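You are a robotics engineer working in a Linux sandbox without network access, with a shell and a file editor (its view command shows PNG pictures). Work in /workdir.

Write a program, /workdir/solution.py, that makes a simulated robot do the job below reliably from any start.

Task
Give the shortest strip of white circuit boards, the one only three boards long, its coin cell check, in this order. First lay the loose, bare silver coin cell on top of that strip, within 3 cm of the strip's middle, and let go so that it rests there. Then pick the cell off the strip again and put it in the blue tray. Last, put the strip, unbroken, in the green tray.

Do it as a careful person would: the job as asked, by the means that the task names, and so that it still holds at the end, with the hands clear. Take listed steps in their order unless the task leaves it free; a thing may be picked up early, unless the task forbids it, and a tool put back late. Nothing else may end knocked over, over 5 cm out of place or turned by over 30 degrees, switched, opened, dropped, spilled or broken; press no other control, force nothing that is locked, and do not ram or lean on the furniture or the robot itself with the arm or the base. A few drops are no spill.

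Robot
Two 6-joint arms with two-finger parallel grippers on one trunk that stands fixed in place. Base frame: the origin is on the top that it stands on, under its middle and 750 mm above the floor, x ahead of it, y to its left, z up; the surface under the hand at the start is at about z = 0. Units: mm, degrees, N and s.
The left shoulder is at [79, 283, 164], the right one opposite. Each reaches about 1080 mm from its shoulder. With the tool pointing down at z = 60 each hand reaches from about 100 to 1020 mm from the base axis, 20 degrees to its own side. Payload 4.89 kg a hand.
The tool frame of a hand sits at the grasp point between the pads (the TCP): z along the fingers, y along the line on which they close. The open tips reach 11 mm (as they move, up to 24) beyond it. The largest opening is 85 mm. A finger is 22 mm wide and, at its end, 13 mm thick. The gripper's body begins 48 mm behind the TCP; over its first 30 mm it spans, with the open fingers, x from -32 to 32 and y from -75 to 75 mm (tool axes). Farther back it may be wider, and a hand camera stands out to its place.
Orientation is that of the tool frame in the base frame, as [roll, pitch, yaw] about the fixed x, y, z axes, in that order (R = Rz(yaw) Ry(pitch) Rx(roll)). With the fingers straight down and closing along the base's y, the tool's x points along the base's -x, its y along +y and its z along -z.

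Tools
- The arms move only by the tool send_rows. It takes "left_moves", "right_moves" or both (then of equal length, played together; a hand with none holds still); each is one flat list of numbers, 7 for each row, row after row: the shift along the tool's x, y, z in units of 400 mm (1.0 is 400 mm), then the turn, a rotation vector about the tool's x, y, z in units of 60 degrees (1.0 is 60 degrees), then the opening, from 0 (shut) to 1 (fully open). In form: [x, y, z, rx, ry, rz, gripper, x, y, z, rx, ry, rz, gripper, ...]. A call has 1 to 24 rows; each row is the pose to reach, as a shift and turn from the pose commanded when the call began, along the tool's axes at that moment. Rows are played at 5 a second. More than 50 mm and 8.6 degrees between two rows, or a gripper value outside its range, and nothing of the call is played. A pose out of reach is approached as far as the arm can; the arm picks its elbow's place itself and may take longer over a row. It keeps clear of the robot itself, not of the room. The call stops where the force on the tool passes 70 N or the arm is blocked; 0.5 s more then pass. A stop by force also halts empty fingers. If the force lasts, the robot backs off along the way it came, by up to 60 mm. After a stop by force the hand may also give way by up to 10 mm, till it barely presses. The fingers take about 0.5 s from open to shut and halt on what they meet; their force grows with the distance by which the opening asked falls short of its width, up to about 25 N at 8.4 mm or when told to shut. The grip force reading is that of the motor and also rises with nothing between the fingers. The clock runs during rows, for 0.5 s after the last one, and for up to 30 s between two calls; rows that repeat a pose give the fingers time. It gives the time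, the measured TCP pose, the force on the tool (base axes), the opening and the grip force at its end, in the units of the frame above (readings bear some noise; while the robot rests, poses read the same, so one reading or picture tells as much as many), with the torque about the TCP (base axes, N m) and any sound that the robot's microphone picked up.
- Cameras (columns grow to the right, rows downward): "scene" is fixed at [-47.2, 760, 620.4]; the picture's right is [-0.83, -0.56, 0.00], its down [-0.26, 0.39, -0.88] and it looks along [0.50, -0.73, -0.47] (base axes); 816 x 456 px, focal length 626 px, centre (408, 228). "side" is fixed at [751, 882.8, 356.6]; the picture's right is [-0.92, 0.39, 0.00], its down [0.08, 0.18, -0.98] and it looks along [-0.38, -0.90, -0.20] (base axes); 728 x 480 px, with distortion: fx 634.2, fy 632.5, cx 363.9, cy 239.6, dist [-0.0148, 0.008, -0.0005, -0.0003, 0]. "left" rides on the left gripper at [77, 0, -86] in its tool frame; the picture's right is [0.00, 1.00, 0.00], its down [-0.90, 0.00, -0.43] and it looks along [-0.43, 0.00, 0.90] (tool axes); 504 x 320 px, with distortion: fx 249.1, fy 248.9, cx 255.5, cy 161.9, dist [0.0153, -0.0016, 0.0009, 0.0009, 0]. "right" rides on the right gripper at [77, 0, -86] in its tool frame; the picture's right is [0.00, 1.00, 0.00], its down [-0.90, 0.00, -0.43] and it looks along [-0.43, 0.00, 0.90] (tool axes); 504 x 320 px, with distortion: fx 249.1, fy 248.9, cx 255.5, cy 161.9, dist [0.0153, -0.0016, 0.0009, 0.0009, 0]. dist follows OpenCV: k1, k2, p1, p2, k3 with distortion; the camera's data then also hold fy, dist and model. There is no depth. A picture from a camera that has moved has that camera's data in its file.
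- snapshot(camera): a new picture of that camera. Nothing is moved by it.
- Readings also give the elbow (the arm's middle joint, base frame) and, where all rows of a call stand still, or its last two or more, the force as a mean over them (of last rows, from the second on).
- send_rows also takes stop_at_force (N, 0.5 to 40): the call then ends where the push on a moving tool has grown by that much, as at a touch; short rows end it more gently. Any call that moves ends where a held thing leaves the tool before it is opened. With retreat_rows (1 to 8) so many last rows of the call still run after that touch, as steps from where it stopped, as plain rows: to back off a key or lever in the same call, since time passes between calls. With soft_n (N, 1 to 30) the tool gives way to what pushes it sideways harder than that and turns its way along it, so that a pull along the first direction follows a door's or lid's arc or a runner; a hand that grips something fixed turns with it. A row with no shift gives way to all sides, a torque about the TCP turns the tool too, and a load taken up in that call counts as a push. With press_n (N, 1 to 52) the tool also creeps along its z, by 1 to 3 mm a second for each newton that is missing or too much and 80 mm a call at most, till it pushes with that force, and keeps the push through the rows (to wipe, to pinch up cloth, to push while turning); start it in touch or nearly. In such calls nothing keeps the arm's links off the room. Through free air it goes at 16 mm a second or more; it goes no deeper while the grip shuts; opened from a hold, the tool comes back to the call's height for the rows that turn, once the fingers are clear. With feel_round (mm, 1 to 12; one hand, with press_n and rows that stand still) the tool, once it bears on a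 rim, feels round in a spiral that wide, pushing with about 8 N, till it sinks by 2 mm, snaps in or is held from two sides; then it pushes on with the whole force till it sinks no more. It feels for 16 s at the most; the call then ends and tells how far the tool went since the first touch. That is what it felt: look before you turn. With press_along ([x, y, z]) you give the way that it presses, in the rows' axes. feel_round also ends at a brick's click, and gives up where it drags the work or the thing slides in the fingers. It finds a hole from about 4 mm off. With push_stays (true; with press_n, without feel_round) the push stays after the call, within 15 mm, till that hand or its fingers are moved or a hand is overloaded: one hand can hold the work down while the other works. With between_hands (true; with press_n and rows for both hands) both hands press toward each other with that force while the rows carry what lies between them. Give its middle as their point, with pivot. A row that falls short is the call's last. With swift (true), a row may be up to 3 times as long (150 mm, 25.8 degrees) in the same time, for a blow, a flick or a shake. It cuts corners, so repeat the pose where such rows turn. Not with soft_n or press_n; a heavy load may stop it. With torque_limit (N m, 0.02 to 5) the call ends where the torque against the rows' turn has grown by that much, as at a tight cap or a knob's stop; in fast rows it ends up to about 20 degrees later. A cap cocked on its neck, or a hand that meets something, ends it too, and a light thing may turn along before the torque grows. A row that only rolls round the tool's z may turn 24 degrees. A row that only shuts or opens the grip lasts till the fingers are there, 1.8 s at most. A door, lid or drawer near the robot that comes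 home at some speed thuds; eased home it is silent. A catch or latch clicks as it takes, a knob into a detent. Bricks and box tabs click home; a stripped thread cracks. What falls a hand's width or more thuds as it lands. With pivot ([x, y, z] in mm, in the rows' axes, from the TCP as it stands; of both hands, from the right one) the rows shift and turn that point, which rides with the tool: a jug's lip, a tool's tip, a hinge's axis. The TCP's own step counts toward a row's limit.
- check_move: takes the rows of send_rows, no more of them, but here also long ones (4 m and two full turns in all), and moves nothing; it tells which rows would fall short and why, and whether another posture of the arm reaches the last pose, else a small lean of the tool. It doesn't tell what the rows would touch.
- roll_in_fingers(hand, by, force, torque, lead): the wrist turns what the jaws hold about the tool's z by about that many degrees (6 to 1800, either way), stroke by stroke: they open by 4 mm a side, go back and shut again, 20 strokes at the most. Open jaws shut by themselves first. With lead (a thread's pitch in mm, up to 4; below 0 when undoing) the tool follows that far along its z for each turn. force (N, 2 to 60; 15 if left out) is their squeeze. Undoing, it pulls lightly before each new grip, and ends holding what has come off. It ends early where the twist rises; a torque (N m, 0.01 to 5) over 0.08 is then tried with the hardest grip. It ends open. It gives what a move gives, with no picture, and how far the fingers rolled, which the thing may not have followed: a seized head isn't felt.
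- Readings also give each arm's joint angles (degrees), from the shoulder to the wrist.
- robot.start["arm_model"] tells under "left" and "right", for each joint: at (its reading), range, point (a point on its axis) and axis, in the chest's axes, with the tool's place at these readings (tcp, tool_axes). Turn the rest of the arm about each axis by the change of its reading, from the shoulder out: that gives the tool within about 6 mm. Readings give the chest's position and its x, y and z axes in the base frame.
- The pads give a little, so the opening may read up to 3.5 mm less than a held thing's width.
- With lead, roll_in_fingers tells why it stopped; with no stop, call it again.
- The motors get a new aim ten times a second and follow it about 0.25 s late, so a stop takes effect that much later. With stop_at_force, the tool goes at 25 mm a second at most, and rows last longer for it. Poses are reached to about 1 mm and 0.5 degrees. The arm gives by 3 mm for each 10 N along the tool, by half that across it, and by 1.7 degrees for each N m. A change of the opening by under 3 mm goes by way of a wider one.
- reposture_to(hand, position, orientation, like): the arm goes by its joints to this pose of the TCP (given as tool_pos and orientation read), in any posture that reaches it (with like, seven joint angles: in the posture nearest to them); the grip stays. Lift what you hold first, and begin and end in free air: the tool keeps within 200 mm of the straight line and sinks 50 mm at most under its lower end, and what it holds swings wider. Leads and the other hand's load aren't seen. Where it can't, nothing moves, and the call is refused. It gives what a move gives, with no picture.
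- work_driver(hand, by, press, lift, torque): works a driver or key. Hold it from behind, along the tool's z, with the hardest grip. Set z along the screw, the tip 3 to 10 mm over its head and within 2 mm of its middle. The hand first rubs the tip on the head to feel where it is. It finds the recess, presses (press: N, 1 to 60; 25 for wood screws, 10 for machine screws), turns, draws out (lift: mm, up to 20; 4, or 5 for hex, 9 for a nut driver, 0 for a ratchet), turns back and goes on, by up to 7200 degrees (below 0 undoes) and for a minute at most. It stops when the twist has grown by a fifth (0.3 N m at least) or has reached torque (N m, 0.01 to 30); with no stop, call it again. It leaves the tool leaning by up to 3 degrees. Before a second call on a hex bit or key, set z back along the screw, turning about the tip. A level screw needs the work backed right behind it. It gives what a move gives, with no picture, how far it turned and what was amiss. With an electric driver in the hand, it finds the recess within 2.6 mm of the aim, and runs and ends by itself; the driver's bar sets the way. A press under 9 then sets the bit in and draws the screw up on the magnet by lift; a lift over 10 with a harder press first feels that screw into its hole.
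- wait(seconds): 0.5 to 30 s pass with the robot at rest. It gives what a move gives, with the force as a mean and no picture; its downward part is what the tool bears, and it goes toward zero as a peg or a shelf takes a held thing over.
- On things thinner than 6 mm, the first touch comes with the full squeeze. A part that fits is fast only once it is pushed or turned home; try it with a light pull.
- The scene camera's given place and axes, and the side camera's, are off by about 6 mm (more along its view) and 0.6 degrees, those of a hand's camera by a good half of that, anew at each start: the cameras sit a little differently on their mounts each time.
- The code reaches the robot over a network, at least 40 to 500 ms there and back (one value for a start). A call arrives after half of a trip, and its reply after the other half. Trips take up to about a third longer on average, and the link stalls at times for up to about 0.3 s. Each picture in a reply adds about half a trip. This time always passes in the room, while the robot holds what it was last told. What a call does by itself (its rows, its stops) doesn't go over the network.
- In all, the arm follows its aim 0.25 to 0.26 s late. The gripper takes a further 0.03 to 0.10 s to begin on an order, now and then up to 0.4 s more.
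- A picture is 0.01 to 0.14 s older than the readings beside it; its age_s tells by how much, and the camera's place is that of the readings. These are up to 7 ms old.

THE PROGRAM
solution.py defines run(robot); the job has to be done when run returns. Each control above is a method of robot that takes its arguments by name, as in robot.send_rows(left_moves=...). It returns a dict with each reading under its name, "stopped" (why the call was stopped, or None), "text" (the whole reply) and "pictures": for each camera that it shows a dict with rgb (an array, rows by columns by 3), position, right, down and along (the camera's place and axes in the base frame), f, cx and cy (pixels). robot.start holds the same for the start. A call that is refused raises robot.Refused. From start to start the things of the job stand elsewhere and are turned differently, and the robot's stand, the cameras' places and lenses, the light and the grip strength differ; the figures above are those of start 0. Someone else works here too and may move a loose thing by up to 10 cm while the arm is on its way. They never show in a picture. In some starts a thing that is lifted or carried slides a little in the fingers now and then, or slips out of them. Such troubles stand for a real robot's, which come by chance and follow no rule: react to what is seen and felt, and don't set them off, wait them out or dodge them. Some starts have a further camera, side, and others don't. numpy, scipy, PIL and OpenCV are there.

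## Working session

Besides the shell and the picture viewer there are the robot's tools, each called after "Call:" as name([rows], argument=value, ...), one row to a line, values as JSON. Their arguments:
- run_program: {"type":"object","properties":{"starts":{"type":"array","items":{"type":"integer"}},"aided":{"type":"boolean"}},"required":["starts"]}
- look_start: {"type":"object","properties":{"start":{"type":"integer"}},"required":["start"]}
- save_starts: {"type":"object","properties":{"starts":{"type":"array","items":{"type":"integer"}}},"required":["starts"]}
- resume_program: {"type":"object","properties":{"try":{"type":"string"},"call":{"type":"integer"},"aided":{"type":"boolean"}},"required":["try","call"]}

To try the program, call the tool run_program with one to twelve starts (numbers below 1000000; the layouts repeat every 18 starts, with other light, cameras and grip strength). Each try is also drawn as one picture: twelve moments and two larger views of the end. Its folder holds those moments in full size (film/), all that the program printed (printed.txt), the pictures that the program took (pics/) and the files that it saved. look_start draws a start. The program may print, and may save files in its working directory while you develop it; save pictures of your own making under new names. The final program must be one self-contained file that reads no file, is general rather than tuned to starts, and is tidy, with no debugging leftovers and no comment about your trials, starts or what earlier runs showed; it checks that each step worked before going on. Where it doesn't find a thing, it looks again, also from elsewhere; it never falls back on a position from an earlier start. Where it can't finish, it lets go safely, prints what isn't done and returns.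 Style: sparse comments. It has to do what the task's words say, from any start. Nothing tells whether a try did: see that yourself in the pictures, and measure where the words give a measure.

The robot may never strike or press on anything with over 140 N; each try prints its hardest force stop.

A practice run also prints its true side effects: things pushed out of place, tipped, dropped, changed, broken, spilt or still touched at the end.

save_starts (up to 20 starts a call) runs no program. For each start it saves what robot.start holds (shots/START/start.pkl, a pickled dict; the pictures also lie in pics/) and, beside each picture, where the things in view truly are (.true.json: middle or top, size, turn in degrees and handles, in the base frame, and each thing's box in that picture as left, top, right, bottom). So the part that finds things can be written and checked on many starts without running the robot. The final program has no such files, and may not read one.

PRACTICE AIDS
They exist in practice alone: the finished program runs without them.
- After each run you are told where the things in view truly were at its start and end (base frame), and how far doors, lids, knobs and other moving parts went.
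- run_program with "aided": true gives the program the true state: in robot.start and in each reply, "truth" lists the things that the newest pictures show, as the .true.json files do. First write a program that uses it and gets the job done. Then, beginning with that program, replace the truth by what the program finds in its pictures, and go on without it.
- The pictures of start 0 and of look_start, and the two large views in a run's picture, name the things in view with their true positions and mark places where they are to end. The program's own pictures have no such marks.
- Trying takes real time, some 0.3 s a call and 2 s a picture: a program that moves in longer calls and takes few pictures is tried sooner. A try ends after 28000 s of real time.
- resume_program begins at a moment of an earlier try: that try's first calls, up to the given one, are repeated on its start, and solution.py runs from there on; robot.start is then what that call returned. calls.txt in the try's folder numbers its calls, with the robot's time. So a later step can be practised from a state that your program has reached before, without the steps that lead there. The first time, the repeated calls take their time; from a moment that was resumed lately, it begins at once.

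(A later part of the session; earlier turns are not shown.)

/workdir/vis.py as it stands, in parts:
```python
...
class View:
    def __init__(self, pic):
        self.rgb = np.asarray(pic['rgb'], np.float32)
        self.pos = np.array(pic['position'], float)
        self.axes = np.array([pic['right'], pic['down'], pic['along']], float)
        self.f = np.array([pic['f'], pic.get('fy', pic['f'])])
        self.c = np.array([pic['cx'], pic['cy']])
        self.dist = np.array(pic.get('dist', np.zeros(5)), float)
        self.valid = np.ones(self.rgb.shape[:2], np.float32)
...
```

View /workdir/v/a.png

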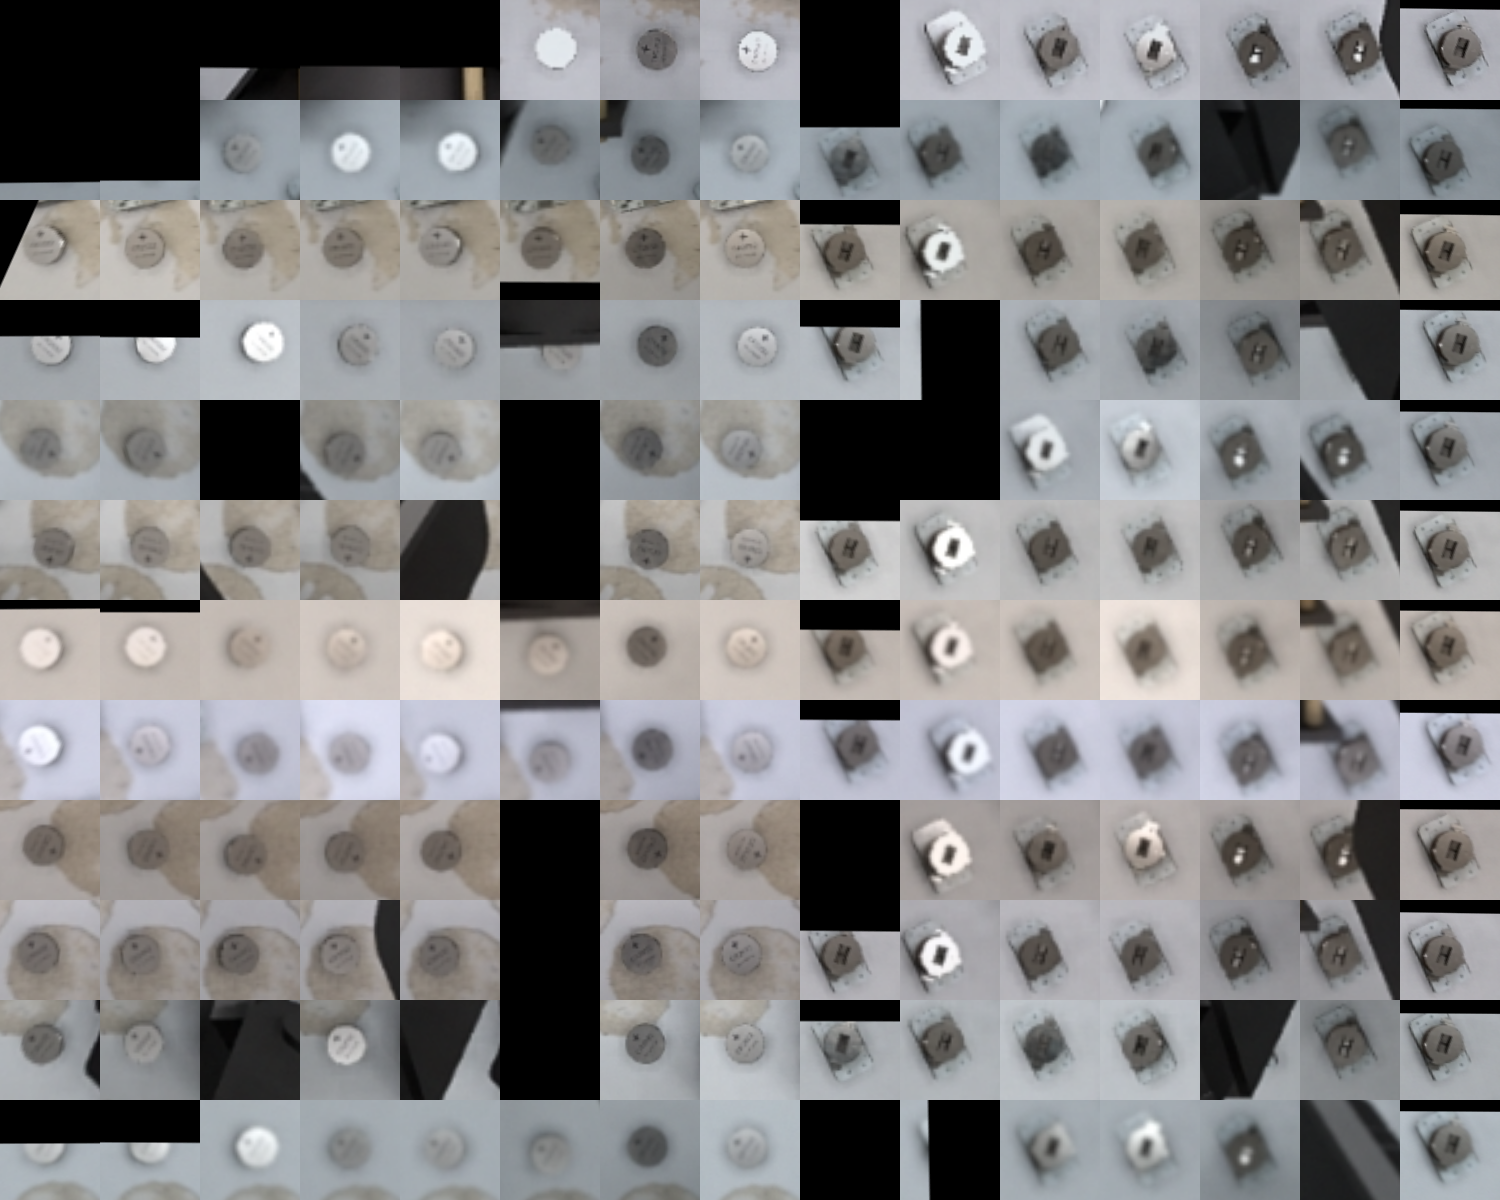

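```bash
cd /workdir; cat > p_head.py <<'E'
"""Coin cell check: the cell onto the three-board strip, the cell into the blue tray,
the strip into the green tray. Lengths are mm and angles degrees, in the base frame."""
from collections import namedtuple

import cv2
import numpy as np
from scipy import ndimage as ndi
from scipy.spatial.transform import Rotation

CELL_RADIUS, CELL_HEIGHT = 10.0, 3.2
STRIP_WIDTH, STRIP_LENGTH, STRIP_HEIGHT = 34.0, 63.0, 6.0
TRAY_WIDTH, TRAY_LENGTH, TRAY_HEIGHT, TRAY_FLOOR = 110.0, 150.0, 35.0, 2.0
WORK_MIDDLE, WORK_HALF = (490.0, 0.0), (380.0, 560.0)

# A thing's width lies along its yaw, its length across it.
Place = namedtuple('Place', 'xy yaw score')


class Trouble(Exception):
    pass


def turned(points, yaw):
    c, s = np.cos(np.radians(yaw)), np.sin(np.radians(yaw))
    return np.asarray(points, float) @ np.array([[c, s], [-s, c]])


def inside(place, xy, width, length):
    local = np.abs(turned(np.asarray(xy) - place.xy, -place.yaw))
    return (local[..., 0] <= width / 2) & (local[..., 1] <= length / 2)


def distance(a, b):
    return float(np.linalg.norm(np.asarray(a)[:2] - np.asarray(b)[:2]))


def reach(opening):
    """How far the finger tips stand beyond the TCP."""
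    return np.sqrt(57.15 ** 2 - (opening / 2 - 5.7) ** 2) - 32.9


def finger_boxes(opening):
    """Pad and link of the finger on the tool's +y side, as ranges in x, y and z."""
    y, tip = opening / 2, reach(opening)
    return [((-11, 11), (y, y + 13), (tip - 38, tip)),
            ((-16, 16), (y, y + 33), (tip - 66, tip - 38))]


E
cat > p_vis.py <<'E'
# ---------------------------------------------------------------- pictures

def disc(radius):
    return cv2.getStructuringElement(cv2.MORPH_ELLIPSE, (2 * radius + 1,) * 2)


def table_grid(middle, half, step, z):
    nx, ny = (np.broadcast_to(half, 2) / step).astype(int)
    x, y = np.meshgrid(np.arange(-nx, nx + 1), np.arange(-ny, ny + 1), indexing='ij')
    return np.dstack([middle[0] + x * step, middle[1] + y * step, np.full(x.shape, z)]).astype(np.float32)


def edge_at(profile):
    step = np.maximum(np.diff(profile), 0) ** 2
    return (step * (np.arange(len(step)) + 0.5)).sum() / (step.sum() + 1e-9)


class Lens:
    """A hand camera's white level and mounting error, from pictures taken with open fingers."""
    PAD_DEPTH, TIP_DEPTH, TIP_DROP = 122.0, 117.0, 19.3

    def __init__(self, pictures, opening):
        stack = np.array([p['rgb'] for p in pictures], np.float32)
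        pixels = stack[:, ::4, ::4].reshape(-1, 3)
        low, high = np.percentile(pixels.sum(1), [65, 90])
        self.white = np.median(pixels[(pixels.sum(1) >= low) & (pixels.sum(1) <= high)], 0)
        self.shift = np.zeros(3)
        brightest, p = stack.mean(3).max(0), pictures[0]
        try:
            (u0, v0), (u1, v1) = self.pad_marks(brightest), self.pad_marks(brightest[:, ::-1])
        except (IndexError, ValueError):
            return
        u1 = brightest.shape[1] - 1 - u1
        back = p['f'] * opening / (u1 - u0) - self.PAD_DEPTH
        shift = np.array([(p['cx'] - (u0 + u1) / 2) * (self.PAD_DEPTH + back) / p['f'],
                          self.TIP_DROP - ((v0 + v1) / 2 - p['cy']) * (self.TIP_DEPTH + back) / p['f'],
                          -back])
        if abs(v0 - v1) < 4 and np.linalg.norm(shift) < 15:
            self.shift = shift

    @staticmethod
    def pad_marks(picture):
        """Innermost column and top row of the pad in the picture's left half."""
        part = picture[170:280, 100:230]
        dark, light = np.percentile(part, [10, 75])
        labels, _ = ndi.label(ndi.binary_opening(part < dark + 0.25 * (light - dark)))
        pad = labels == np.bincount(labels[labels > 0]).argmax()
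        top = np.flatnonzero(pad.sum(1) >= 3)[0]
        corner = np.flatnonzero(pad[top + 1])[-1]
        inner = np.flatnonzero(pad[:top + 40].any(0))[-1]
        row = int(np.flatnonzero(pad[:, inner - 1]).mean())
        return (96 + inner + edge_at(part[row - 3:row + 4, inner - 4:inner + 7].mean(0)),
                161 + top + edge_at(-part[top - 9:top + 4, corner - 9:corner - 2].mean(1)))


class View:
    """A hand camera's picture, scaled so that the table top is white."""

    def __init__(self, picture, lens, tcp, turn, opening):
        self.rgb = np.asarray(picture['rgb'], np.float32) / lens.white
        self.axes = np.array([picture['right'], picture['down'], picture['along']], np.float32)
        self.position = (picture['position'] + lens.shift @ self.axes).astype(np.float32)
        self.focal = np.float32([picture['f'], picture.get('fy', picture['f'])])
        self.centre = np.float32([picture['cx'], picture['cy']])
        self.dist = [float(k) for k in picture.get('dist', np.zeros(5))]
        fingers = np.zeros(self.rgb.shape[:2], np.uint8)
        for side in (-1, 1):
            for xs, ys, zs in finger_boxes(opening):
                corners = tcp + turn.apply([(x, side * y, z) for x in xs for y in ys for z in zs])
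                cv2.fillConvexPoly(fingers, cv2.convexHull(self.project(corners).astype(np.int32)), 1)
        self.open = 1 - cv2.dilate(fingers, disc(6)).astype(np.float32)

    def project(self, points):
        q = (np.asarray(points, np.float32) - self.position) @ self.axes.T
        depth = np.maximum(q[..., 2], 1)
        x, y = np.clip(q[..., 0] / depth, -2, 2), np.clip(q[..., 1] / depth, -2, 2)
        k1, k2, p1, p2, k3 = self.dist
        r2 = x * x + y * y
        k = 1 + r2 * (k1 + r2 * (k2 + r2 * k3))
        return np.stack([x * k + 2 * p1 * x * y + p2 * (r2 + 2 * x * x),
                         y * k + 2 * p2 * x * y + p1 * (r2 + 2 * y * y)], -1) * self.focal + self.centre

    def sample(self, grid, image=None):
        """The picture at the grid's points, and which of them it shows."""
        uv = self.project(grid)
        values = cv2.remap(self.rgb if image is None else image, uv, None, cv2.INTER_LINEAR,
                           borderMode=cv2.BORDER_REPLICATE)
        return values, cv2.remap(self.open, uv, None, cv2.INTER_LINEAR) > 0.99


def tint(rgb, colour):
    own, others = (2, [0, 1]) if colour == 'blue' else (1, [0, 2])
    return (rgb[..., own] - rgb[..., others].max(-1)) / (rgb[..., own] + 0.1) > 0.15


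def coloured(rgb):
    return tint(rgb, 'blue') | tint(rgb, 'green')


def slopes(rgb, step):
    smooth = cv2.GaussianBlur(rgb, (0, 0), 0.6 / step)
    return np.gradient(smooth, step, axis=(0, 1))


def offsets(half, step):
    n = int(half / step)
    return np.stack(np.mgrid[-n:n + 1, -n:n + 1], -1) * step


def mean_under(image, weights):
    return cv2.filter2D(image, -1, (weights / np.abs(weights).sum()).astype(np.float32))


def best_two(maps):
    """Mean of the two best views at each point; -1 stands for not seen."""
    ranked = np.sort(maps, 0)
    if len(maps) == 1:
        return ranked[0]
    return np.where(ranked[-2] > -1, (ranked[-1] + ranked[-2]) / 2, ranked[-1] - 0.1)


def peaks(score, grid, least, count, apart):
    score, found = score.copy(), []
    while len(found) < count and score.max() > least:
        at = np.unravel_index(score.argmax(), score.shape)
        found.append((grid[at][:2].astype(float), float(score[at]), at))
        score[np.linalg.norm(grid[..., :2] - grid[at][:2], axis=-1) < apart] = -1
    return found


# ---------------------------------------------------------------- finding things

def cell_features(view, grid, step):
    rgb, seen = view.sample(grid)
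    gx, gy = slopes(rgb, step)
    energy = (gx * gx + gy * gy).mean(2)
    norm = energy + 0.01 ** 2
    spots = offsets(21, step)
    radius, angle = np.linalg.norm(spots, axis=-1), np.arctan2(spots[..., 1], spots[..., 0])
    rim = np.exp(-0.5 * ((radius - CELL_RADIUS) / 0.7) ** 2)
    rim /= rim.sum()
    roundness = (cv2.filter2D((gx * gx - gy * gy).mean(2) / norm, -1, rim * np.cos(2 * angle))
                 + cv2.filter2D((2 * gx * gy).mean(2) / norm, -1, rim * np.sin(2 * angle)))
    around = mean_under(energy / (energy + 0.025 ** 2), (radius > 14) & (radius < 20))
    grey = rgb.mean(2)
    level = mean_under(grey, radius < 7.5)
    slot = mean_under(np.sqrt(energy), radius < 5) / (level + 0.05)
    hue = mean_under(coloured(rgb).astype(np.float32), radius < 7.5)
    seen = mean_under(seen.astype(np.float32), radius < 12) > 0.99
    return roundness, around, slot, level, hue, seen


def cell_score(view, grid, step):
    """High on a plain, round, 20 mm disc; cell holders have a slot and a board around them."""
    roundness, around, slot, level, hue, seen = cell_features(view, grid, step)
    score = roundness - 0.4 * around - 6 * np.maximum(slot - 0.03, 0) - hue - 3 * np.maximum(0.3 - level, 0)
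    return np.where(seen, np.maximum(score, -0.9), -1).astype(np.float32)


def find_cells(views, middle, half, z, least):
    step = 0.5 if np.max(half) < 100 else 1.25
    grid = table_grid(middle, np.add(half, 20), step, z)
    maps = [cell_score(view, grid, step) for view in views]
    if len(maps) > 1:
        maps = [cv2.dilate(m, disc(1)) for m in maps]
    score = best_two(maps)
    score[(np.abs(grid[..., :2] - middle[:2]) > half).any(-1)] = -1
    return [Place(xy, 0.0, value) for xy, value, _ in peaks(score, grid, least, 5, 15)]


def speckle(view, grid, step):
    """Near 1 on the printed, grey-white boards, near 0 on the table and on dark or coloured things."""
    rgb, seen = view.sample(grid)
    grey = cv2.GaussianBlur(rgb.mean(2), (0, 0), 0.5 / step)
    ground = cv2.morphologyEx(grey, cv2.MORPH_CLOSE, disc(int(5 / step)))
    marks = np.clip(((ground - grey) / (ground + 0.05) - 0.03) / 0.07, 0, 1)
    plain = (ground < 0.45) | coloured(rgb)
    return np.where(plain, 0, marks).astype(np.float32), seen


def find_strips(views, middle, half, z, least):
    """Speckled 34 x 63 mm rectangles that go on at none of their sides."""
    step, turn = (1.0, 3) if np.max(half) < 100 else (2.0, 10)
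    grid = table_grid(middle, np.add(half, 45), step, z)
    samples = [speckle(view, grid, step) for view in views]
    count = sum(seen.astype(np.float32) for _, seen in samples)
    marks = sum(m * seen for m, seen in samples) / np.maximum(count, 1)
    unseen = (count == 0).astype(np.float32)
    around = np.maximum(marks, 0.5 * unseen)
    scores, yaws = [], np.arange(-90, 90, turn)
    for yaw in yaws:
        across, along = np.moveaxis(turned(offsets(50, step), -yaw), -1, 0)
        wide, long = np.abs(across) - STRIP_WIDTH / 2, np.abs(along) - STRIP_LENGTH / 2
        body = (wide < 0) & (long < 0)
        boards = [mean_under(marks, body & (np.abs(along - k * STRIP_LENGTH / 3) < STRIP_LENGTH / 6))
                  for k in (-1, 0, 1)]
        sides = [mean_under(around, (wide > 0) & (wide < 9) & (long < 0) & (across * k > 0)) for k in (-1, 1)]
        sides += [mean_under(around, (long > 0) & (long < 9) & (wide < 0) & (along * k > 0)) for k in (-1, 1)]
        scores.append((np.mean(boards, 0) + np.minimum(boards[0], boards[2])
                       - np.mean(sides, 0) - np.max(sides, 0)) / 2)
    score, best = np.max(scores, 0), np.argmax(scores, 0)
    score[(np.abs(grid[..., :2] - middle[:2]) > half).any(-1)] = -1
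    return [Place(xy, float(yaws[best[at]]), value) for xy, value, at in peaks(score, grid, least, 3, 40)]


def find_tray(views, colour):
    """The outline on which the views agree at the height of the rim."""
    step = 2.0
    grid = table_grid(WORK_MIDDLE, WORK_HALF, step, TRAY_HEIGHT)
    votes, count = np.zeros(grid.shape[:2]), np.zeros(grid.shape[:2])
    for view in views:
        rgb, seen = view.sample(grid)
        votes += seen & tint(rgb, colour)
        count += seen
    mask = cv2.morphologyEx((votes > 0.7 * count).astype(np.uint8), cv2.MORPH_OPEN, disc(1))
    best = None
    for outline in cv2.findContours(mask, cv2.RETR_EXTERNAL, cv2.CHAIN_APPROX_SIMPLE)[0]:
        xy, size, yaw = cv2.minAreaRect(grid[outline[:, 0, 1], outline[:, 0, 0], :2])
        misfit = abs(min(size) - TRAY_WIDTH) + abs(max(size) - TRAY_LENGTH)
        if misfit < 70 and (best is None or -misfit > best.score):
            best = Place(np.array(xy), yaw if size[0] < size[1] else yaw + 90, -misfit)
    return best


class TallThings:
    """The space that dark things, such as the fan and its cord, may fill: what no view sees through."""
    STEP, LEVELS = 4.0, np.arange(36.0, 141.0, 8.0)

    def __init__(self):
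        self.grid = np.concatenate([table_grid(WORK_MIDDLE, WORK_HALF, self.STEP, z) for z in self.LEVELS])
        self.dark = np.zeros(self.grid.shape[:2], np.int32)
        self.free = np.zeros(self.grid.shape[:2], bool)
        self.room = None

    def add(self, view):
        dark = ((view.rgb.mean(2) < 0.58) & ~coloured(view.rgb)).astype(np.uint8)
        bulk = cv2.morphologyEx(cv2.morphologyEx(dark, cv2.MORPH_OPEN, disc(2)), cv2.MORPH_CLOSE, disc(7))
        holes, _ = ndi.label(bulk == 0)
        small = (np.bincount(holes.ravel()) < 4000)[holes]
        dark = cv2.dilate(dark, disc(1)) | bulk | small
        values, seen = view.sample(self.grid, dark.astype(np.float32))
        self.dark += seen & (values > 0.3)
        self.free |= seen & (values <= 0.3)
        self.room = None

    def filled(self):
        return ((self.dark >= 2) & ~self.free).reshape(len(self.LEVELS), -1, self.grid.shape[1])

    def clearance(self, points):
        if self.room is None:
            self.room = ndi.distance_transform_edt(~self.filled(), sampling=(8, self.STEP, self.STEP))
        index = ((points - self.grid[0, 0]) / (self.STEP, self.STEP, 8))[..., [2, 0, 1]]
        room = ndi.map_coordinates(self.room, np.moveaxis(index, -1, 0), order=1, mode='nearest')
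        return np.hypot(room, np.maximum(points[..., 2] - self.LEVELS[-1], 0))


E
cat > t1.py <<'E'
import pickle,time,sys
exec(open('p_head.py').read()+open('p_vis.py').read())
np.set_printoptions(suppress=True,linewidth=200,precision=2)
def load(s):
    log=pickle.load(open(f'runs/005_start{s}/log.pkl','rb'))
    P=[r['pictures']['left'] for t,m,r in log]
    lens=Lens(P[:9],log[0][1]['left_grip_width'])
    V=[View(p,lens,np.array(m['left_tool_pos']),Rotation.from_euler('xyz',m['left_orientation'],degrees=True),m['left_grip_width']) for p,(t,m,r) in zip(P,log)]
    T={t['name']:t for l in log for t in l[2]['truth']}
    return V,T,lens
if __name__=='__main__':
  for s in range(12):
    V,T,lens=load(s); t0=time.time()
    c=np.array(T['coin cell']['centre'][:2]); st=np.array(T['shortest circuit board strip']['centre'][:2])
    print('==',s,lens.shift,lens.white)
    print(' cells',[(p.xy-c).round(0).tolist()+[round(p.score,2)] for p in find_cells(V[:9],WORK_MIDDLE,WORK_HALF,3.2,0.1)][:4],round(time.time()-t0,1))
    print(' close',[(p.xy-c).round(1).tolist()+[round(p.score,2)] for v in V[9:11] for p in find_cells([v],c,25,3.2,0.1)[:1]], 'small',[round(p.score,2) for p in find_cells([V[11]],np.array(T['small circuit board']['centre']),25,3.2,-1)[:1]])
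    print(' strip',[(p.xy-st).round(0).tolist()+[p.yaw,round(p.score,2)] for p in find_strips(V[:9],WORK_MIDDLE,WORK_HALF,6,0.0)+find_strips(V[11:],st,40,6,0.0)[:1]],round(time.time()-t0,1))
    print(' trays',[((p.xy-st-o).round(1).tolist(),round(p.yaw),round(p.score)) if p else None for p,o in ((find_tray(V[:9],'blue'),(135,-207)),(find_tray(V[:9],'green'),(115,-37)))])
E
python3 t1.py
```

```text
== 0 [-3.96 -2.61  1.11] [173. 174. 180.]
 cells [[-4.0, -3.0, 0.75], [291.0, 279.0, 0.44], [235.0, 47.0, 0.36], [328.0, 56.0, 0.33]] 4.2
 close [[-3.0, -1.0, 0.61], [-2.5, -0.5, 0.62]] small [0.07]
 strip [[-42.0, 273.0, 50.0, 0.36], [-2.0, -1.0, 10.0, 0.34], [-134.0, 367.0, 60.0, 0.21], [-3.0, -2.0, 6.0, 0.43]] 9.3
 trays [([-4.0, -1.0], 0, 0), ([-3.0, -1.0], 0, -2)]
== 1 [ 0.63 -1.58 -9.24] [147. 155. 162.]
 cells [[-2.0, -0.0, 0.88], [158.0, 192.0, 0.53], [28.0, 37.0, 0.48], [75.0, 144.0, 0.46]] 3.8
 close [[-1.5, 1.0, 0.77], [0.0, 1.0, 0.64]] small [0.11]
 strip [[-40.0, 275.0, 50.0, 0.36], [-2.0, 1.0, 20.0, 0.34], [66.0, -301.0, -10.0, 0.21], [-2.0, 0.0, 9.0, 0.48]] 8.4
 trays [([-3.0, 1.0], 180, -2), ([-2.0, 1.0], 180, 0)]
== 2 [ 2.37  0.28 -1.36] [167. 164. 158.]
 cells [[-2.0, -1.0, 0.75], [91.0, 359.0, 0.43], [8.0, 312.0, 0.39], [32.0, 132.0, 0.36]] 3.5
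 close [[-1.0, 0.0, 0.66], [-0.5, -1.0, 0.49]] small [0.05]
 strip [[0.0, -1.0, 10.0, 0.37], [-36.0, 273.0, 60.0, 0.31], [122.0, 433.0, 20.0, 0.22], [-1.0, -1.0, 15.0, 0.45]] 7.8
 trays [([-3.0, -1.0], 180, -2), ([-2.0, -1.0], 180, 0)]
== 3 [-4.61  0.84  2.71] [159. 164. 168.]
 cells [[-3.0, -2.0, 0.65], [136.0, 223.0, 0.37], [77.0, -6.0, 0.36], [56.0, 176.0, 0.35]] 4.0
 close [[-1.0, -1.5, 0.76], [0.5, -1.0, 0.56]] small [0.04]
 strip [[-2.0, -3.0, 20.0, 0.37], [-42.0, 271.0, 50.0, 0.32], [40.0, 333.0, 60.0, 0.22], [-1.0, -2.0, 18.0, 0.43]] 8.8
 trays [([-3.0, -1.0], 180, -2), ([-2.0, -2.0], 180, -2)]
== 4 [ 3.78 -0.28  3.18] [165. 170. 176.]
 cells [[1.0, -1.0, 0.65], [-10.0, 165.0, 0.49], [-62.0, -32.0, 0.38], [-26.0, -110.0, 0.38]] 3.7
 close [[-1.0, -0.5, 0.65], [0.5, -0.5, 0.48]] small [0.05]
 strip [[-38.0, 273.0, 60.0, 0.39], [-2.0, -3.0, 10.0, 0.29], [42.0, 337.0, 50.0, 0.23], [-1.0, -1.0, 18.0, 0.44]] 8.2
 trays [([-2.0, -1.0], 180, 0), ([-1.0, -1.0], 180, -2)]
== 5 [ 1.4  -0.03 -2.96] [179. 179. 178.]
 cells [[-3.0, 2.0, 0.7], [-53.0, 182.0, 0.39], [65.0, 13.0, 0.37], [30.0, 228.0, 0.35]] 3.3
 close [[-2.0, 1.0, 0.67], [-1.0, 1.0, 0.37]] small [0.05]
 strip [[-4.0, 1.0, 10.0, 0.38], [-40.0, 275.0, 50.0, 0.34], [80.0, 377.0, -90.0, 0.22], [-2.0, 1.0, 3.0, 0.48]] 8.0
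 trays [([-4.0, 2.0], 180, -6), ([-3.0, 2.0], 180, -4)]
== 6 [0.91 1.77 2.28] [194. 185. 179.]
 cells [[0.0, -3.0, 0.87], [125.0, 264.0, 0.56], [-5.0, 108.0, 0.46], [43.0, 216.0, 0.42]] 3.7
 close [[0.5, -1.5, 0.92], [1.5, -1.0, 0.65]] small [0.13]
 strip [[-38.0, 273.0, 50.0, 0.37], [2.0, -1.0, 20.0, 0.33], [90.0, 365.0, 30.0, 0.22], [-1.0, -1.0, 6.0, 0.46]] 7.8
 trays [([1.0, -1.0], 0, -2), ([0.0, -1.0], 180, 0)]
== 7 [-0.87 -2.39  7.29] [195. 196. 212.]
 cells [[-1.0, 0.0, 0.86], [109.0, 319.0, 0.54], [-22.0, 164.0, 0.54], [28.0, 272.0, 0.44]] 3.5
 close [[-1.5, 0.0, 0.9], [0.0, 0.0, 0.61]] small [0.09]
 strip [[-40.0, 273.0, 50.0, 0.34], [0.0, 1.0, 20.0, 0.32], [44.0, 337.0, 50.0, 0.24], [-4.0, 0.0, 9.0, 0.49]] 8.2
 trays [([-4.0, 1.0], 180, -4), ([-3.0, -0.0], 0, -4)]
== 8 [ 1.41 -0.86  3.05] [156. 149. 147.]
 cells [[-3.0, -2.0, 0.8], [1.0, 189.0, 0.49], [-58.0, -41.0, 0.35], [-82.0, 139.0, 0.35]] 3.6
 close [[-1.5, 0.0, 0.73], [-1.0, -1.5, 0.58]] small [0.1]
 strip [[-40.0, 273.0, 50.0, 0.37], [0.0, -1.0, 20.0, 0.3], [42.0, 335.0, 60.0, 0.21], [-2.0, -1.0, 15.0, 0.48]] 8.9
 trays [([-3.0, -2.0], 0, -4), ([-1.0, -1.0], 180, -2)]
== 9 [ 3.35 -2.98  0.03] [172. 171. 176.]
 cells [[-1.0, -2.0, 0.63], [-66.0, 122.0, 0.39], [14.0, 167.0, 0.37], [-45.0, -59.0, 0.36]] 4.3
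 close [[-1.5, -1.0, 0.47], [0.0, -0.5, 0.39]] small [0.09]
 strip [[-2.0, -3.0, 20.0, 0.37], [-38.0, 273.0, 60.0, 0.32], [42.0, 333.0, 60.0, 0.22], [-2.0, -1.0, 9.0, 0.47]] 9.1
 trays [([-3.0, -2.0], 180, -4), ([-2.0, -2.0], 0, -2)]
== 10 [ 1.06  2.45 -0.1 ] [173. 177. 181.]
 cells [[-2.0, -1.0, 0.75], [-29.0, 142.0, 0.53], [-110.0, 92.0, 0.4], [-160.0, -14.0, 0.36]] 4.0
 close [[-1.0, -1.0, 0.68], [0.0, -1.0, 0.52]] small [0.07]
 strip [[-40.0, 273.0, 50.0, 0.31], [0.0, -1.0, 20.0, 0.31], [-76.0, -77.0, -80.0, 0.2], [-1.0, -2.0, 12.0, 0.47]] 8.7
 trays [([0.0, -3.0], 180, -4), ([-1.0, -1.0], 180, -2)]
== 11 [1.04 0.34 4.28] [150. 157. 162.]
 cells [[-1.0, 0.0, 0.87], [88.0, 221.0, 0.45], [38.0, 24.0, 0.4], [36.0, -221.0, 0.39]] 3.9
 close [[-1.0, 0.0, 0.91], [0.5, 0.5, 0.59]] small [0.11]
 strip [[-40.0, 275.0, 50.0, 0.35], [0.0, -1.0, 20.0, 0.28], [-236.0, 281.0, -90.0, 0.21], [-3.0, -1.0, 9.0, 0.47]] 9.7
 trays [([-1.0, 0.0], 180, -4), ([-1.0, -1.0], 180, -2)]
```

```bash
cd /workdir; cat > t2.py <<'E'
from t1 import *
rows=[]
for s in range(0,12,2):
    V,T,lens=load(s)
    st=np.array(T['shortest circuit board strip']['centre'][:2])
    row=[]
    for v,c in ((V[11],st),(V[1],st),(V[5],st+(-40,273))):
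        G=table_grid(c,50,0.5,6)
        row.append(v.sample(G)[0]*190); row.append(np.dstack([speckle(v,G,0.5)[0]*255]*3))
    rgb=V[11].sample(table_grid(st,50,0.5,6))[0]
    row.append(np.dstack([128+(rgb[...,1]-rgb[...,0])/rgb[...,1]*1200]*3))
    rows.append(np.hstack(row))
cv2.imwrite('v/a.png',np.clip(np.vstack(rows)[...,::-1],0,255).astype(np.uint8))
E
python3 t2.py
```

```text
(no output)
```

View /workdir/v/a.png

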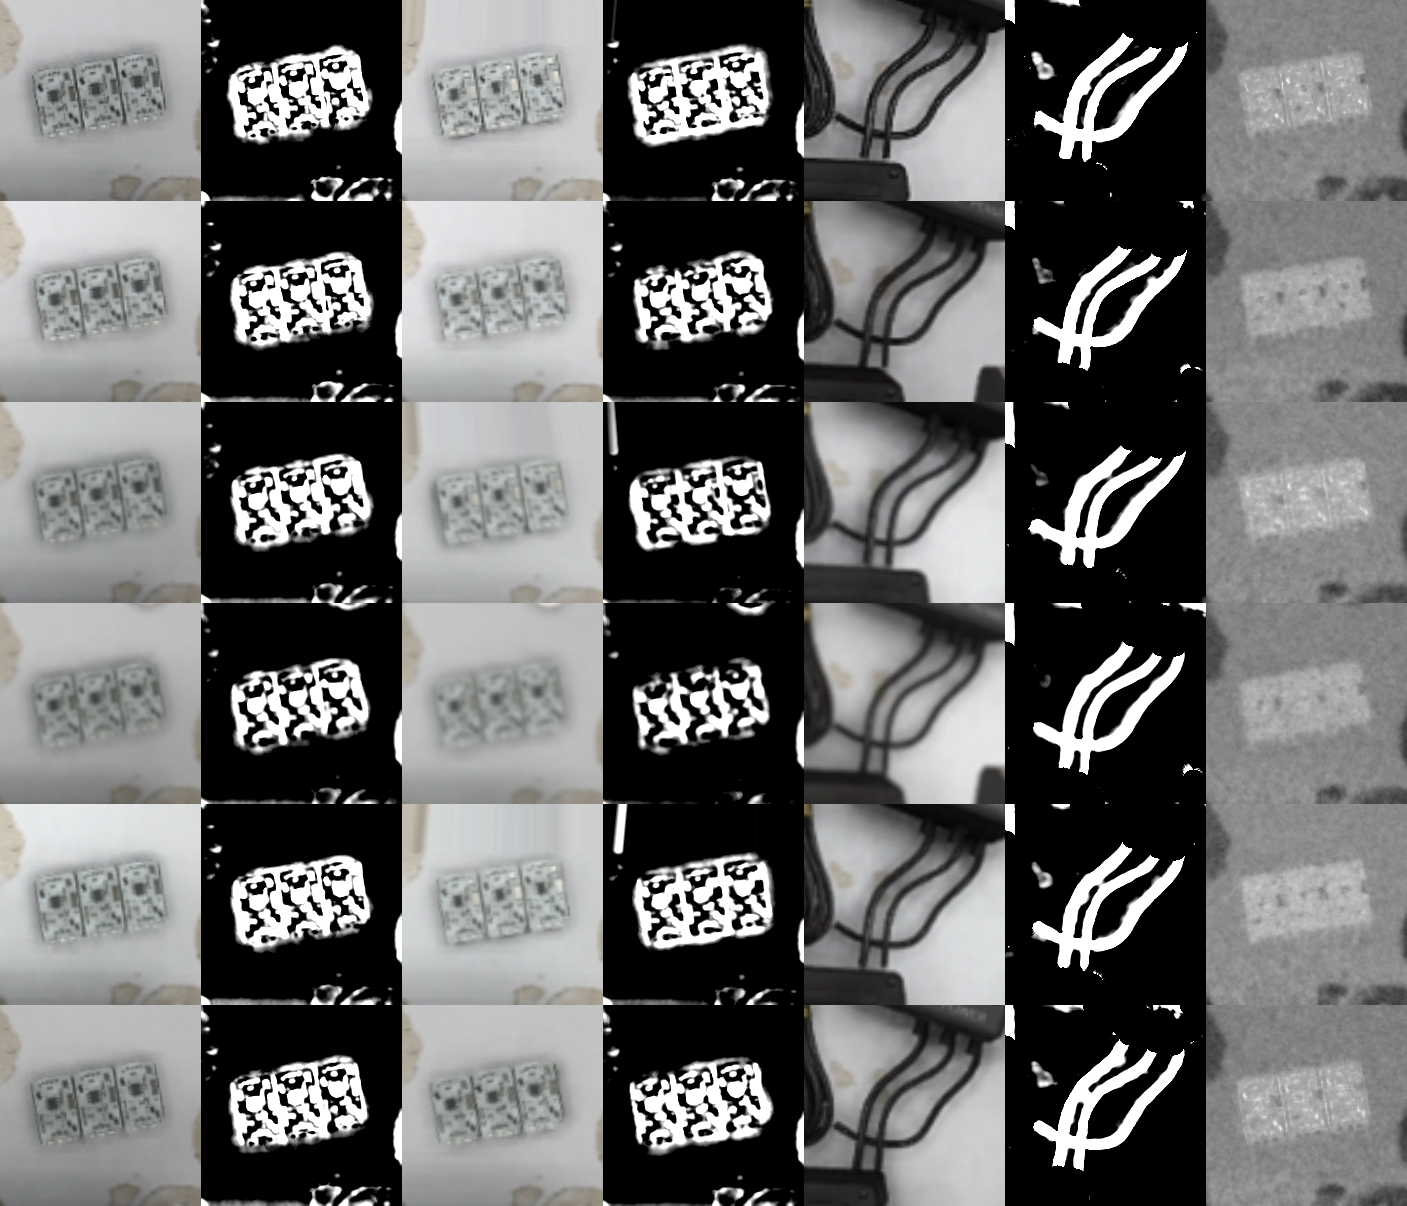

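```bash
cd /workdir; python3 - <<'E'
s=open('p_vis.py').read()
a=s.index('def speckle'); b=s.index('def find_strips')
s=s[:a]+'''def boardness(view, grid, step):
    """Near 1 on circuit boards, which are speckled and a little greener than the table."""
    rgb, seen = view.sample(grid)
    rgb = cv2.GaussianBlur(rgb, (0, 0), 0.6 / step)
    grey = rgb.mean(2)
    ground = cv2.morphologyEx(grey, cv2.MORPH_CLOSE, disc(int(5 / step)))
    marks = np.clip(((ground - grey) / (ground + 0.05) - 0.02) / 0.06, 0, 1)
    speckled = np.minimum(4 * cv2.GaussianBlur(marks, (0, 0), 2.5 / step), 1)
    greenish = np.clip(((rgb[..., 1] - rgb[..., 0]) / (rgb[..., 1] + 0.01) - 0.008) / 0.025, 0, 1)
    return np.where((grey < 0.35) | coloured(rgb), 0, speckled * greenish).astype(np.float32), seen


'''+s[b:]
s=s.replace('[speckle(view','[boardness(view').replace('Speckled 34 x 63 mm rectangles','Boards that make up a 34 x 63 mm rectangle and')
s=s.replace('rectangle and that go on','rectangle and go on').replace('(1.0, 3) if','(1.0, 2) if')
open('p_vis.py','w').write(s)
E
cat > t3.py <<'E'
from t1 import *
for s in range(12):
    V,T,lens=load(s); t0=time.time()
    st=np.array(T['shortest circuit board strip']['centre'][:2])
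    print(s,[(p.xy-st).round(0).tolist()+[p.yaw,round(p.score,2)] for p in find_strips(V[:9],WORK_MIDDLE,WORK_HALF,6,0.0)+find_strips(V[11:],st,40,6,0.0)[:1]],round(time.time()-t0,1))
from scipy.optimize import least_squares
obs=[]
for s in range(12):
    V,T,lens=load(s); c=np.array(T['coin cell']['centre'][:2])
    for i,v in enumerate(V):
        f=find_cells([v],c,8,3.2,0.4)
        if f:
            p=np.r_[f[0].xy,3.2]; obs.append((s,i,v.position.copy(),v.axes,(p-v.position),c))
def res(x):
    o=[]
    for s,i,pos,ax,ray,c in obs:
        q=pos+x@ax; o.append((q+ray*(3.2-q[2])/ray[2])[:2]-c)
    return np.ravel(o)
r=least_squares(res,np.zeros(3)); print(len(obs),r.x,res(np.zeros(3)).reshape(-1,2).std(0),r.fun.reshape(-1,2).std(0))
k=[i for i,o in enumerate(obs) if o[1]>=9]; print(r.fun.reshape(-1,2)[k].mean(0),r.fun.reshape(-1,2)[k].std(0))
E
python3 t3.py
```

```text
0 [[-4.0, -1.0, 10.0, 0.59], [-260.0, -371.0, 80.0, 0.35], [72.0, 321.0, 70.0, 0.33], [-3.0, -1.0, 10.0, 0.76]] 6.1
1 [[-2.0, 1.0, 10.0, 0.71], [-82.0, -143.0, -70.0, 0.42], [-76.0, -75.0, -80.0, 0.39], [-1.0, 1.0, 8.0, 0.78]] 6.6
2 [[-2.0, -1.0, 10.0, 0.62], [76.0, 323.0, 40.0, 0.31], [-2.0, -363.0, -10.0, 0.3], [-2.0, 0.0, 10.0, 0.73]] 6.9
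3 [[-2.0, -3.0, 10.0, 0.62], [92.0, 371.0, 10.0, 0.32], [-2.0, -369.0, -30.0, 0.3], [-1.0, -1.0, 10.0, 0.77]] 7.5
4 [[0.0, -1.0, 10.0, 0.65], [74.0, 321.0, 70.0, 0.36], [96.0, 373.0, 20.0, 0.32], [-1.0, 0.0, 8.0, 0.8]] 7.2
5 [[-2.0, 1.0, 10.0, 0.66], [-80.0, -75.0, -80.0, 0.33], [-4.0, -361.0, -10.0, 0.31], [-2.0, 1.0, 10.0, 0.75]] 6.7
6 [[0.0, -3.0, 10.0, 0.69], [2.0, -363.0, -10.0, 0.35], [120.0, 445.0, 40.0, 0.3], [0.0, -1.0, 10.0, 0.78]] 6.6
7 [[-2.0, -1.0, 10.0, 0.76], [-78.0, -77.0, -80.0, 0.34], [74.0, 319.0, 70.0, 0.31], [-2.0, 0.0, 8.0, 0.83]] 6.8
8 [[-2.0, -3.0, 10.0, 0.66], [-258.0, -373.0, 80.0, 0.36], [-6.0, -365.0, -10.0, 0.35], [-2.0, 0.0, 8.0, 0.79]] 5.8
9 [[-2.0, -3.0, 10.0, 0.72], [-78.0, -79.0, -80.0, 0.34], [74.0, 323.0, 40.0, 0.3], [-2.0, -1.0, 10.0, 0.77]] 6.0
10 [[0.0, -3.0, 10.0, 0.69], [-80.0, -145.0, -70.0, 0.34], [-76.0, -79.0, -80.0, 0.34], [-2.0, -2.0, 10.0, 0.78]] 6.0
11 [[0.0, -1.0, 10.0, 0.66], [-24.0, -377.0, -90.0, 0.35], [-260.0, -247.0, 50.0, 0.32], [-1.0, -1.0, 10.0, 0.81]] 6.1
91 [0.95 0.74 0.23] [1.42 1.55] [1.41 1.54]
[0.2  0.42] [1.09 1.14]
```

```bash
cd /workdir; python3 - <<'E'
s=open('p_vis.py').read()
s=s.replace("np.float32([picture['cx'], picture['cy']])","np.float32([picture['cx'], picture['cy']]) - 0.5")
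s=s.replace("        u1 = brightest.shape[1] - 1 - u1\n","        u1 = brightest.shape[1] - u1\n")
s=s.replace("return (96 + inner","return (96.5 + inner").replace("161 + top","161.5 + top").replace("122.0, 117.0, 19.3","122.0, 117.0, 20.0")
open('p_vis.py','w').write(s)
E
cat > t4.py <<'E'
from t1 import *
ims=[]
for s in (0,1,3,6,7,8):
    V,T,lens=load(s); t0=time.time()
    tall=TallThings()
    for v in V[:10]: tall.add(v)
    F=tall.filled(); H=(F*tall.LEVELS[:,None,None]).max(0)
    im=cv2.applyColorMap((H*1.8).astype(np.uint8),cv2.COLORMAP_JET); im[H==0]=255
    im=cv2.resize(im,None,fx=3,fy=3,interpolation=0)
    px=lambda p:(int((p[1]-tall.grid[0,0,1])/4*3+1),int((p[0]-tall.grid[0,0,0])/4*3+1))
    f=T['fume fan']['centre']; P=turned([(60,19),(60,-19),(-60,-19),(-60,19)],92)+f[:2]
    cv2.polylines(im,[np.array([px(p) for p in P])],True,(0,0,0),1); cv2.circle(im,px(T['coin cell']['centre']),7,(0,0,0),1)
    ims.append(im[:500,240:800]); print(time.time()-t0)
cv2.imwrite('v/a.png',np.vstack([np.hstack(ims[:3]),np.hstack(ims[3:])]))
d=pickle.load(open('shots/0/start.pkl','rb')); out=[]
for s,cam,h in ((0,'side','left'),(10,'scene','right'),(12,'scene','right'),(5,'scene','right')):
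    d=pickle.load(open(f'shots/{s}/start.pkl','rb')); p=d['pictures'][cam]
    A=np.array([p['right'],p['down'],p['along']]); R=Rotation.from_euler('xyz',d[h+'_orientation'],degrees=True)
    def pr(q):
        q=(np.array(d[h+'_tool_pos'])+R.apply(q)-p['position'])@A.T; return q[...,:2]/q[...,2:]*p['f']+(p['cx'],p['cy'])
    c=pr([0,0,-60]).astype(int); im=cv2.resize(cv2.copyMakeBorder(p['rgb'],200,200,200,200,0)[c[1]+80:c[1]+320,c[0]+70:c[0]+330,::-1],None,fx=2,fy=2,interpolation=cv2.INTER_CUBIC)
    im=(255*(im/255.)**0.6).astype(np.uint8)
    B=finger_boxes(85); B=B+[(x,(-y[1],-y[0]),z) for x,y,z in B]+[((-32,32),(-75,75),(-78,-48)),((58,104),(-18,18),(-125,-82)),((-60,-38),(-22,22),(-140,-92))]
    for xs,ys,zs in B:
        u=(pr(np.array([(x,y,z) for x in xs for y in ys for z in zs]))-c+(130,120))*2
        cv2.polylines(im,[cv2.convexHull(u.astype(np.int32))],True,(0,255,255),1)
    out.append(im)
cv2.imwrite('v/b.png',np.vstack([np.hstack(out[:2]),np.hstack(out[2:])]))
E
python3 t4.py
```

```text
1.2352266311645508
1.0253369808197021
1.0465312004089355
1.0009105205535889
0.9928877353668213
1.1624066829681396
```

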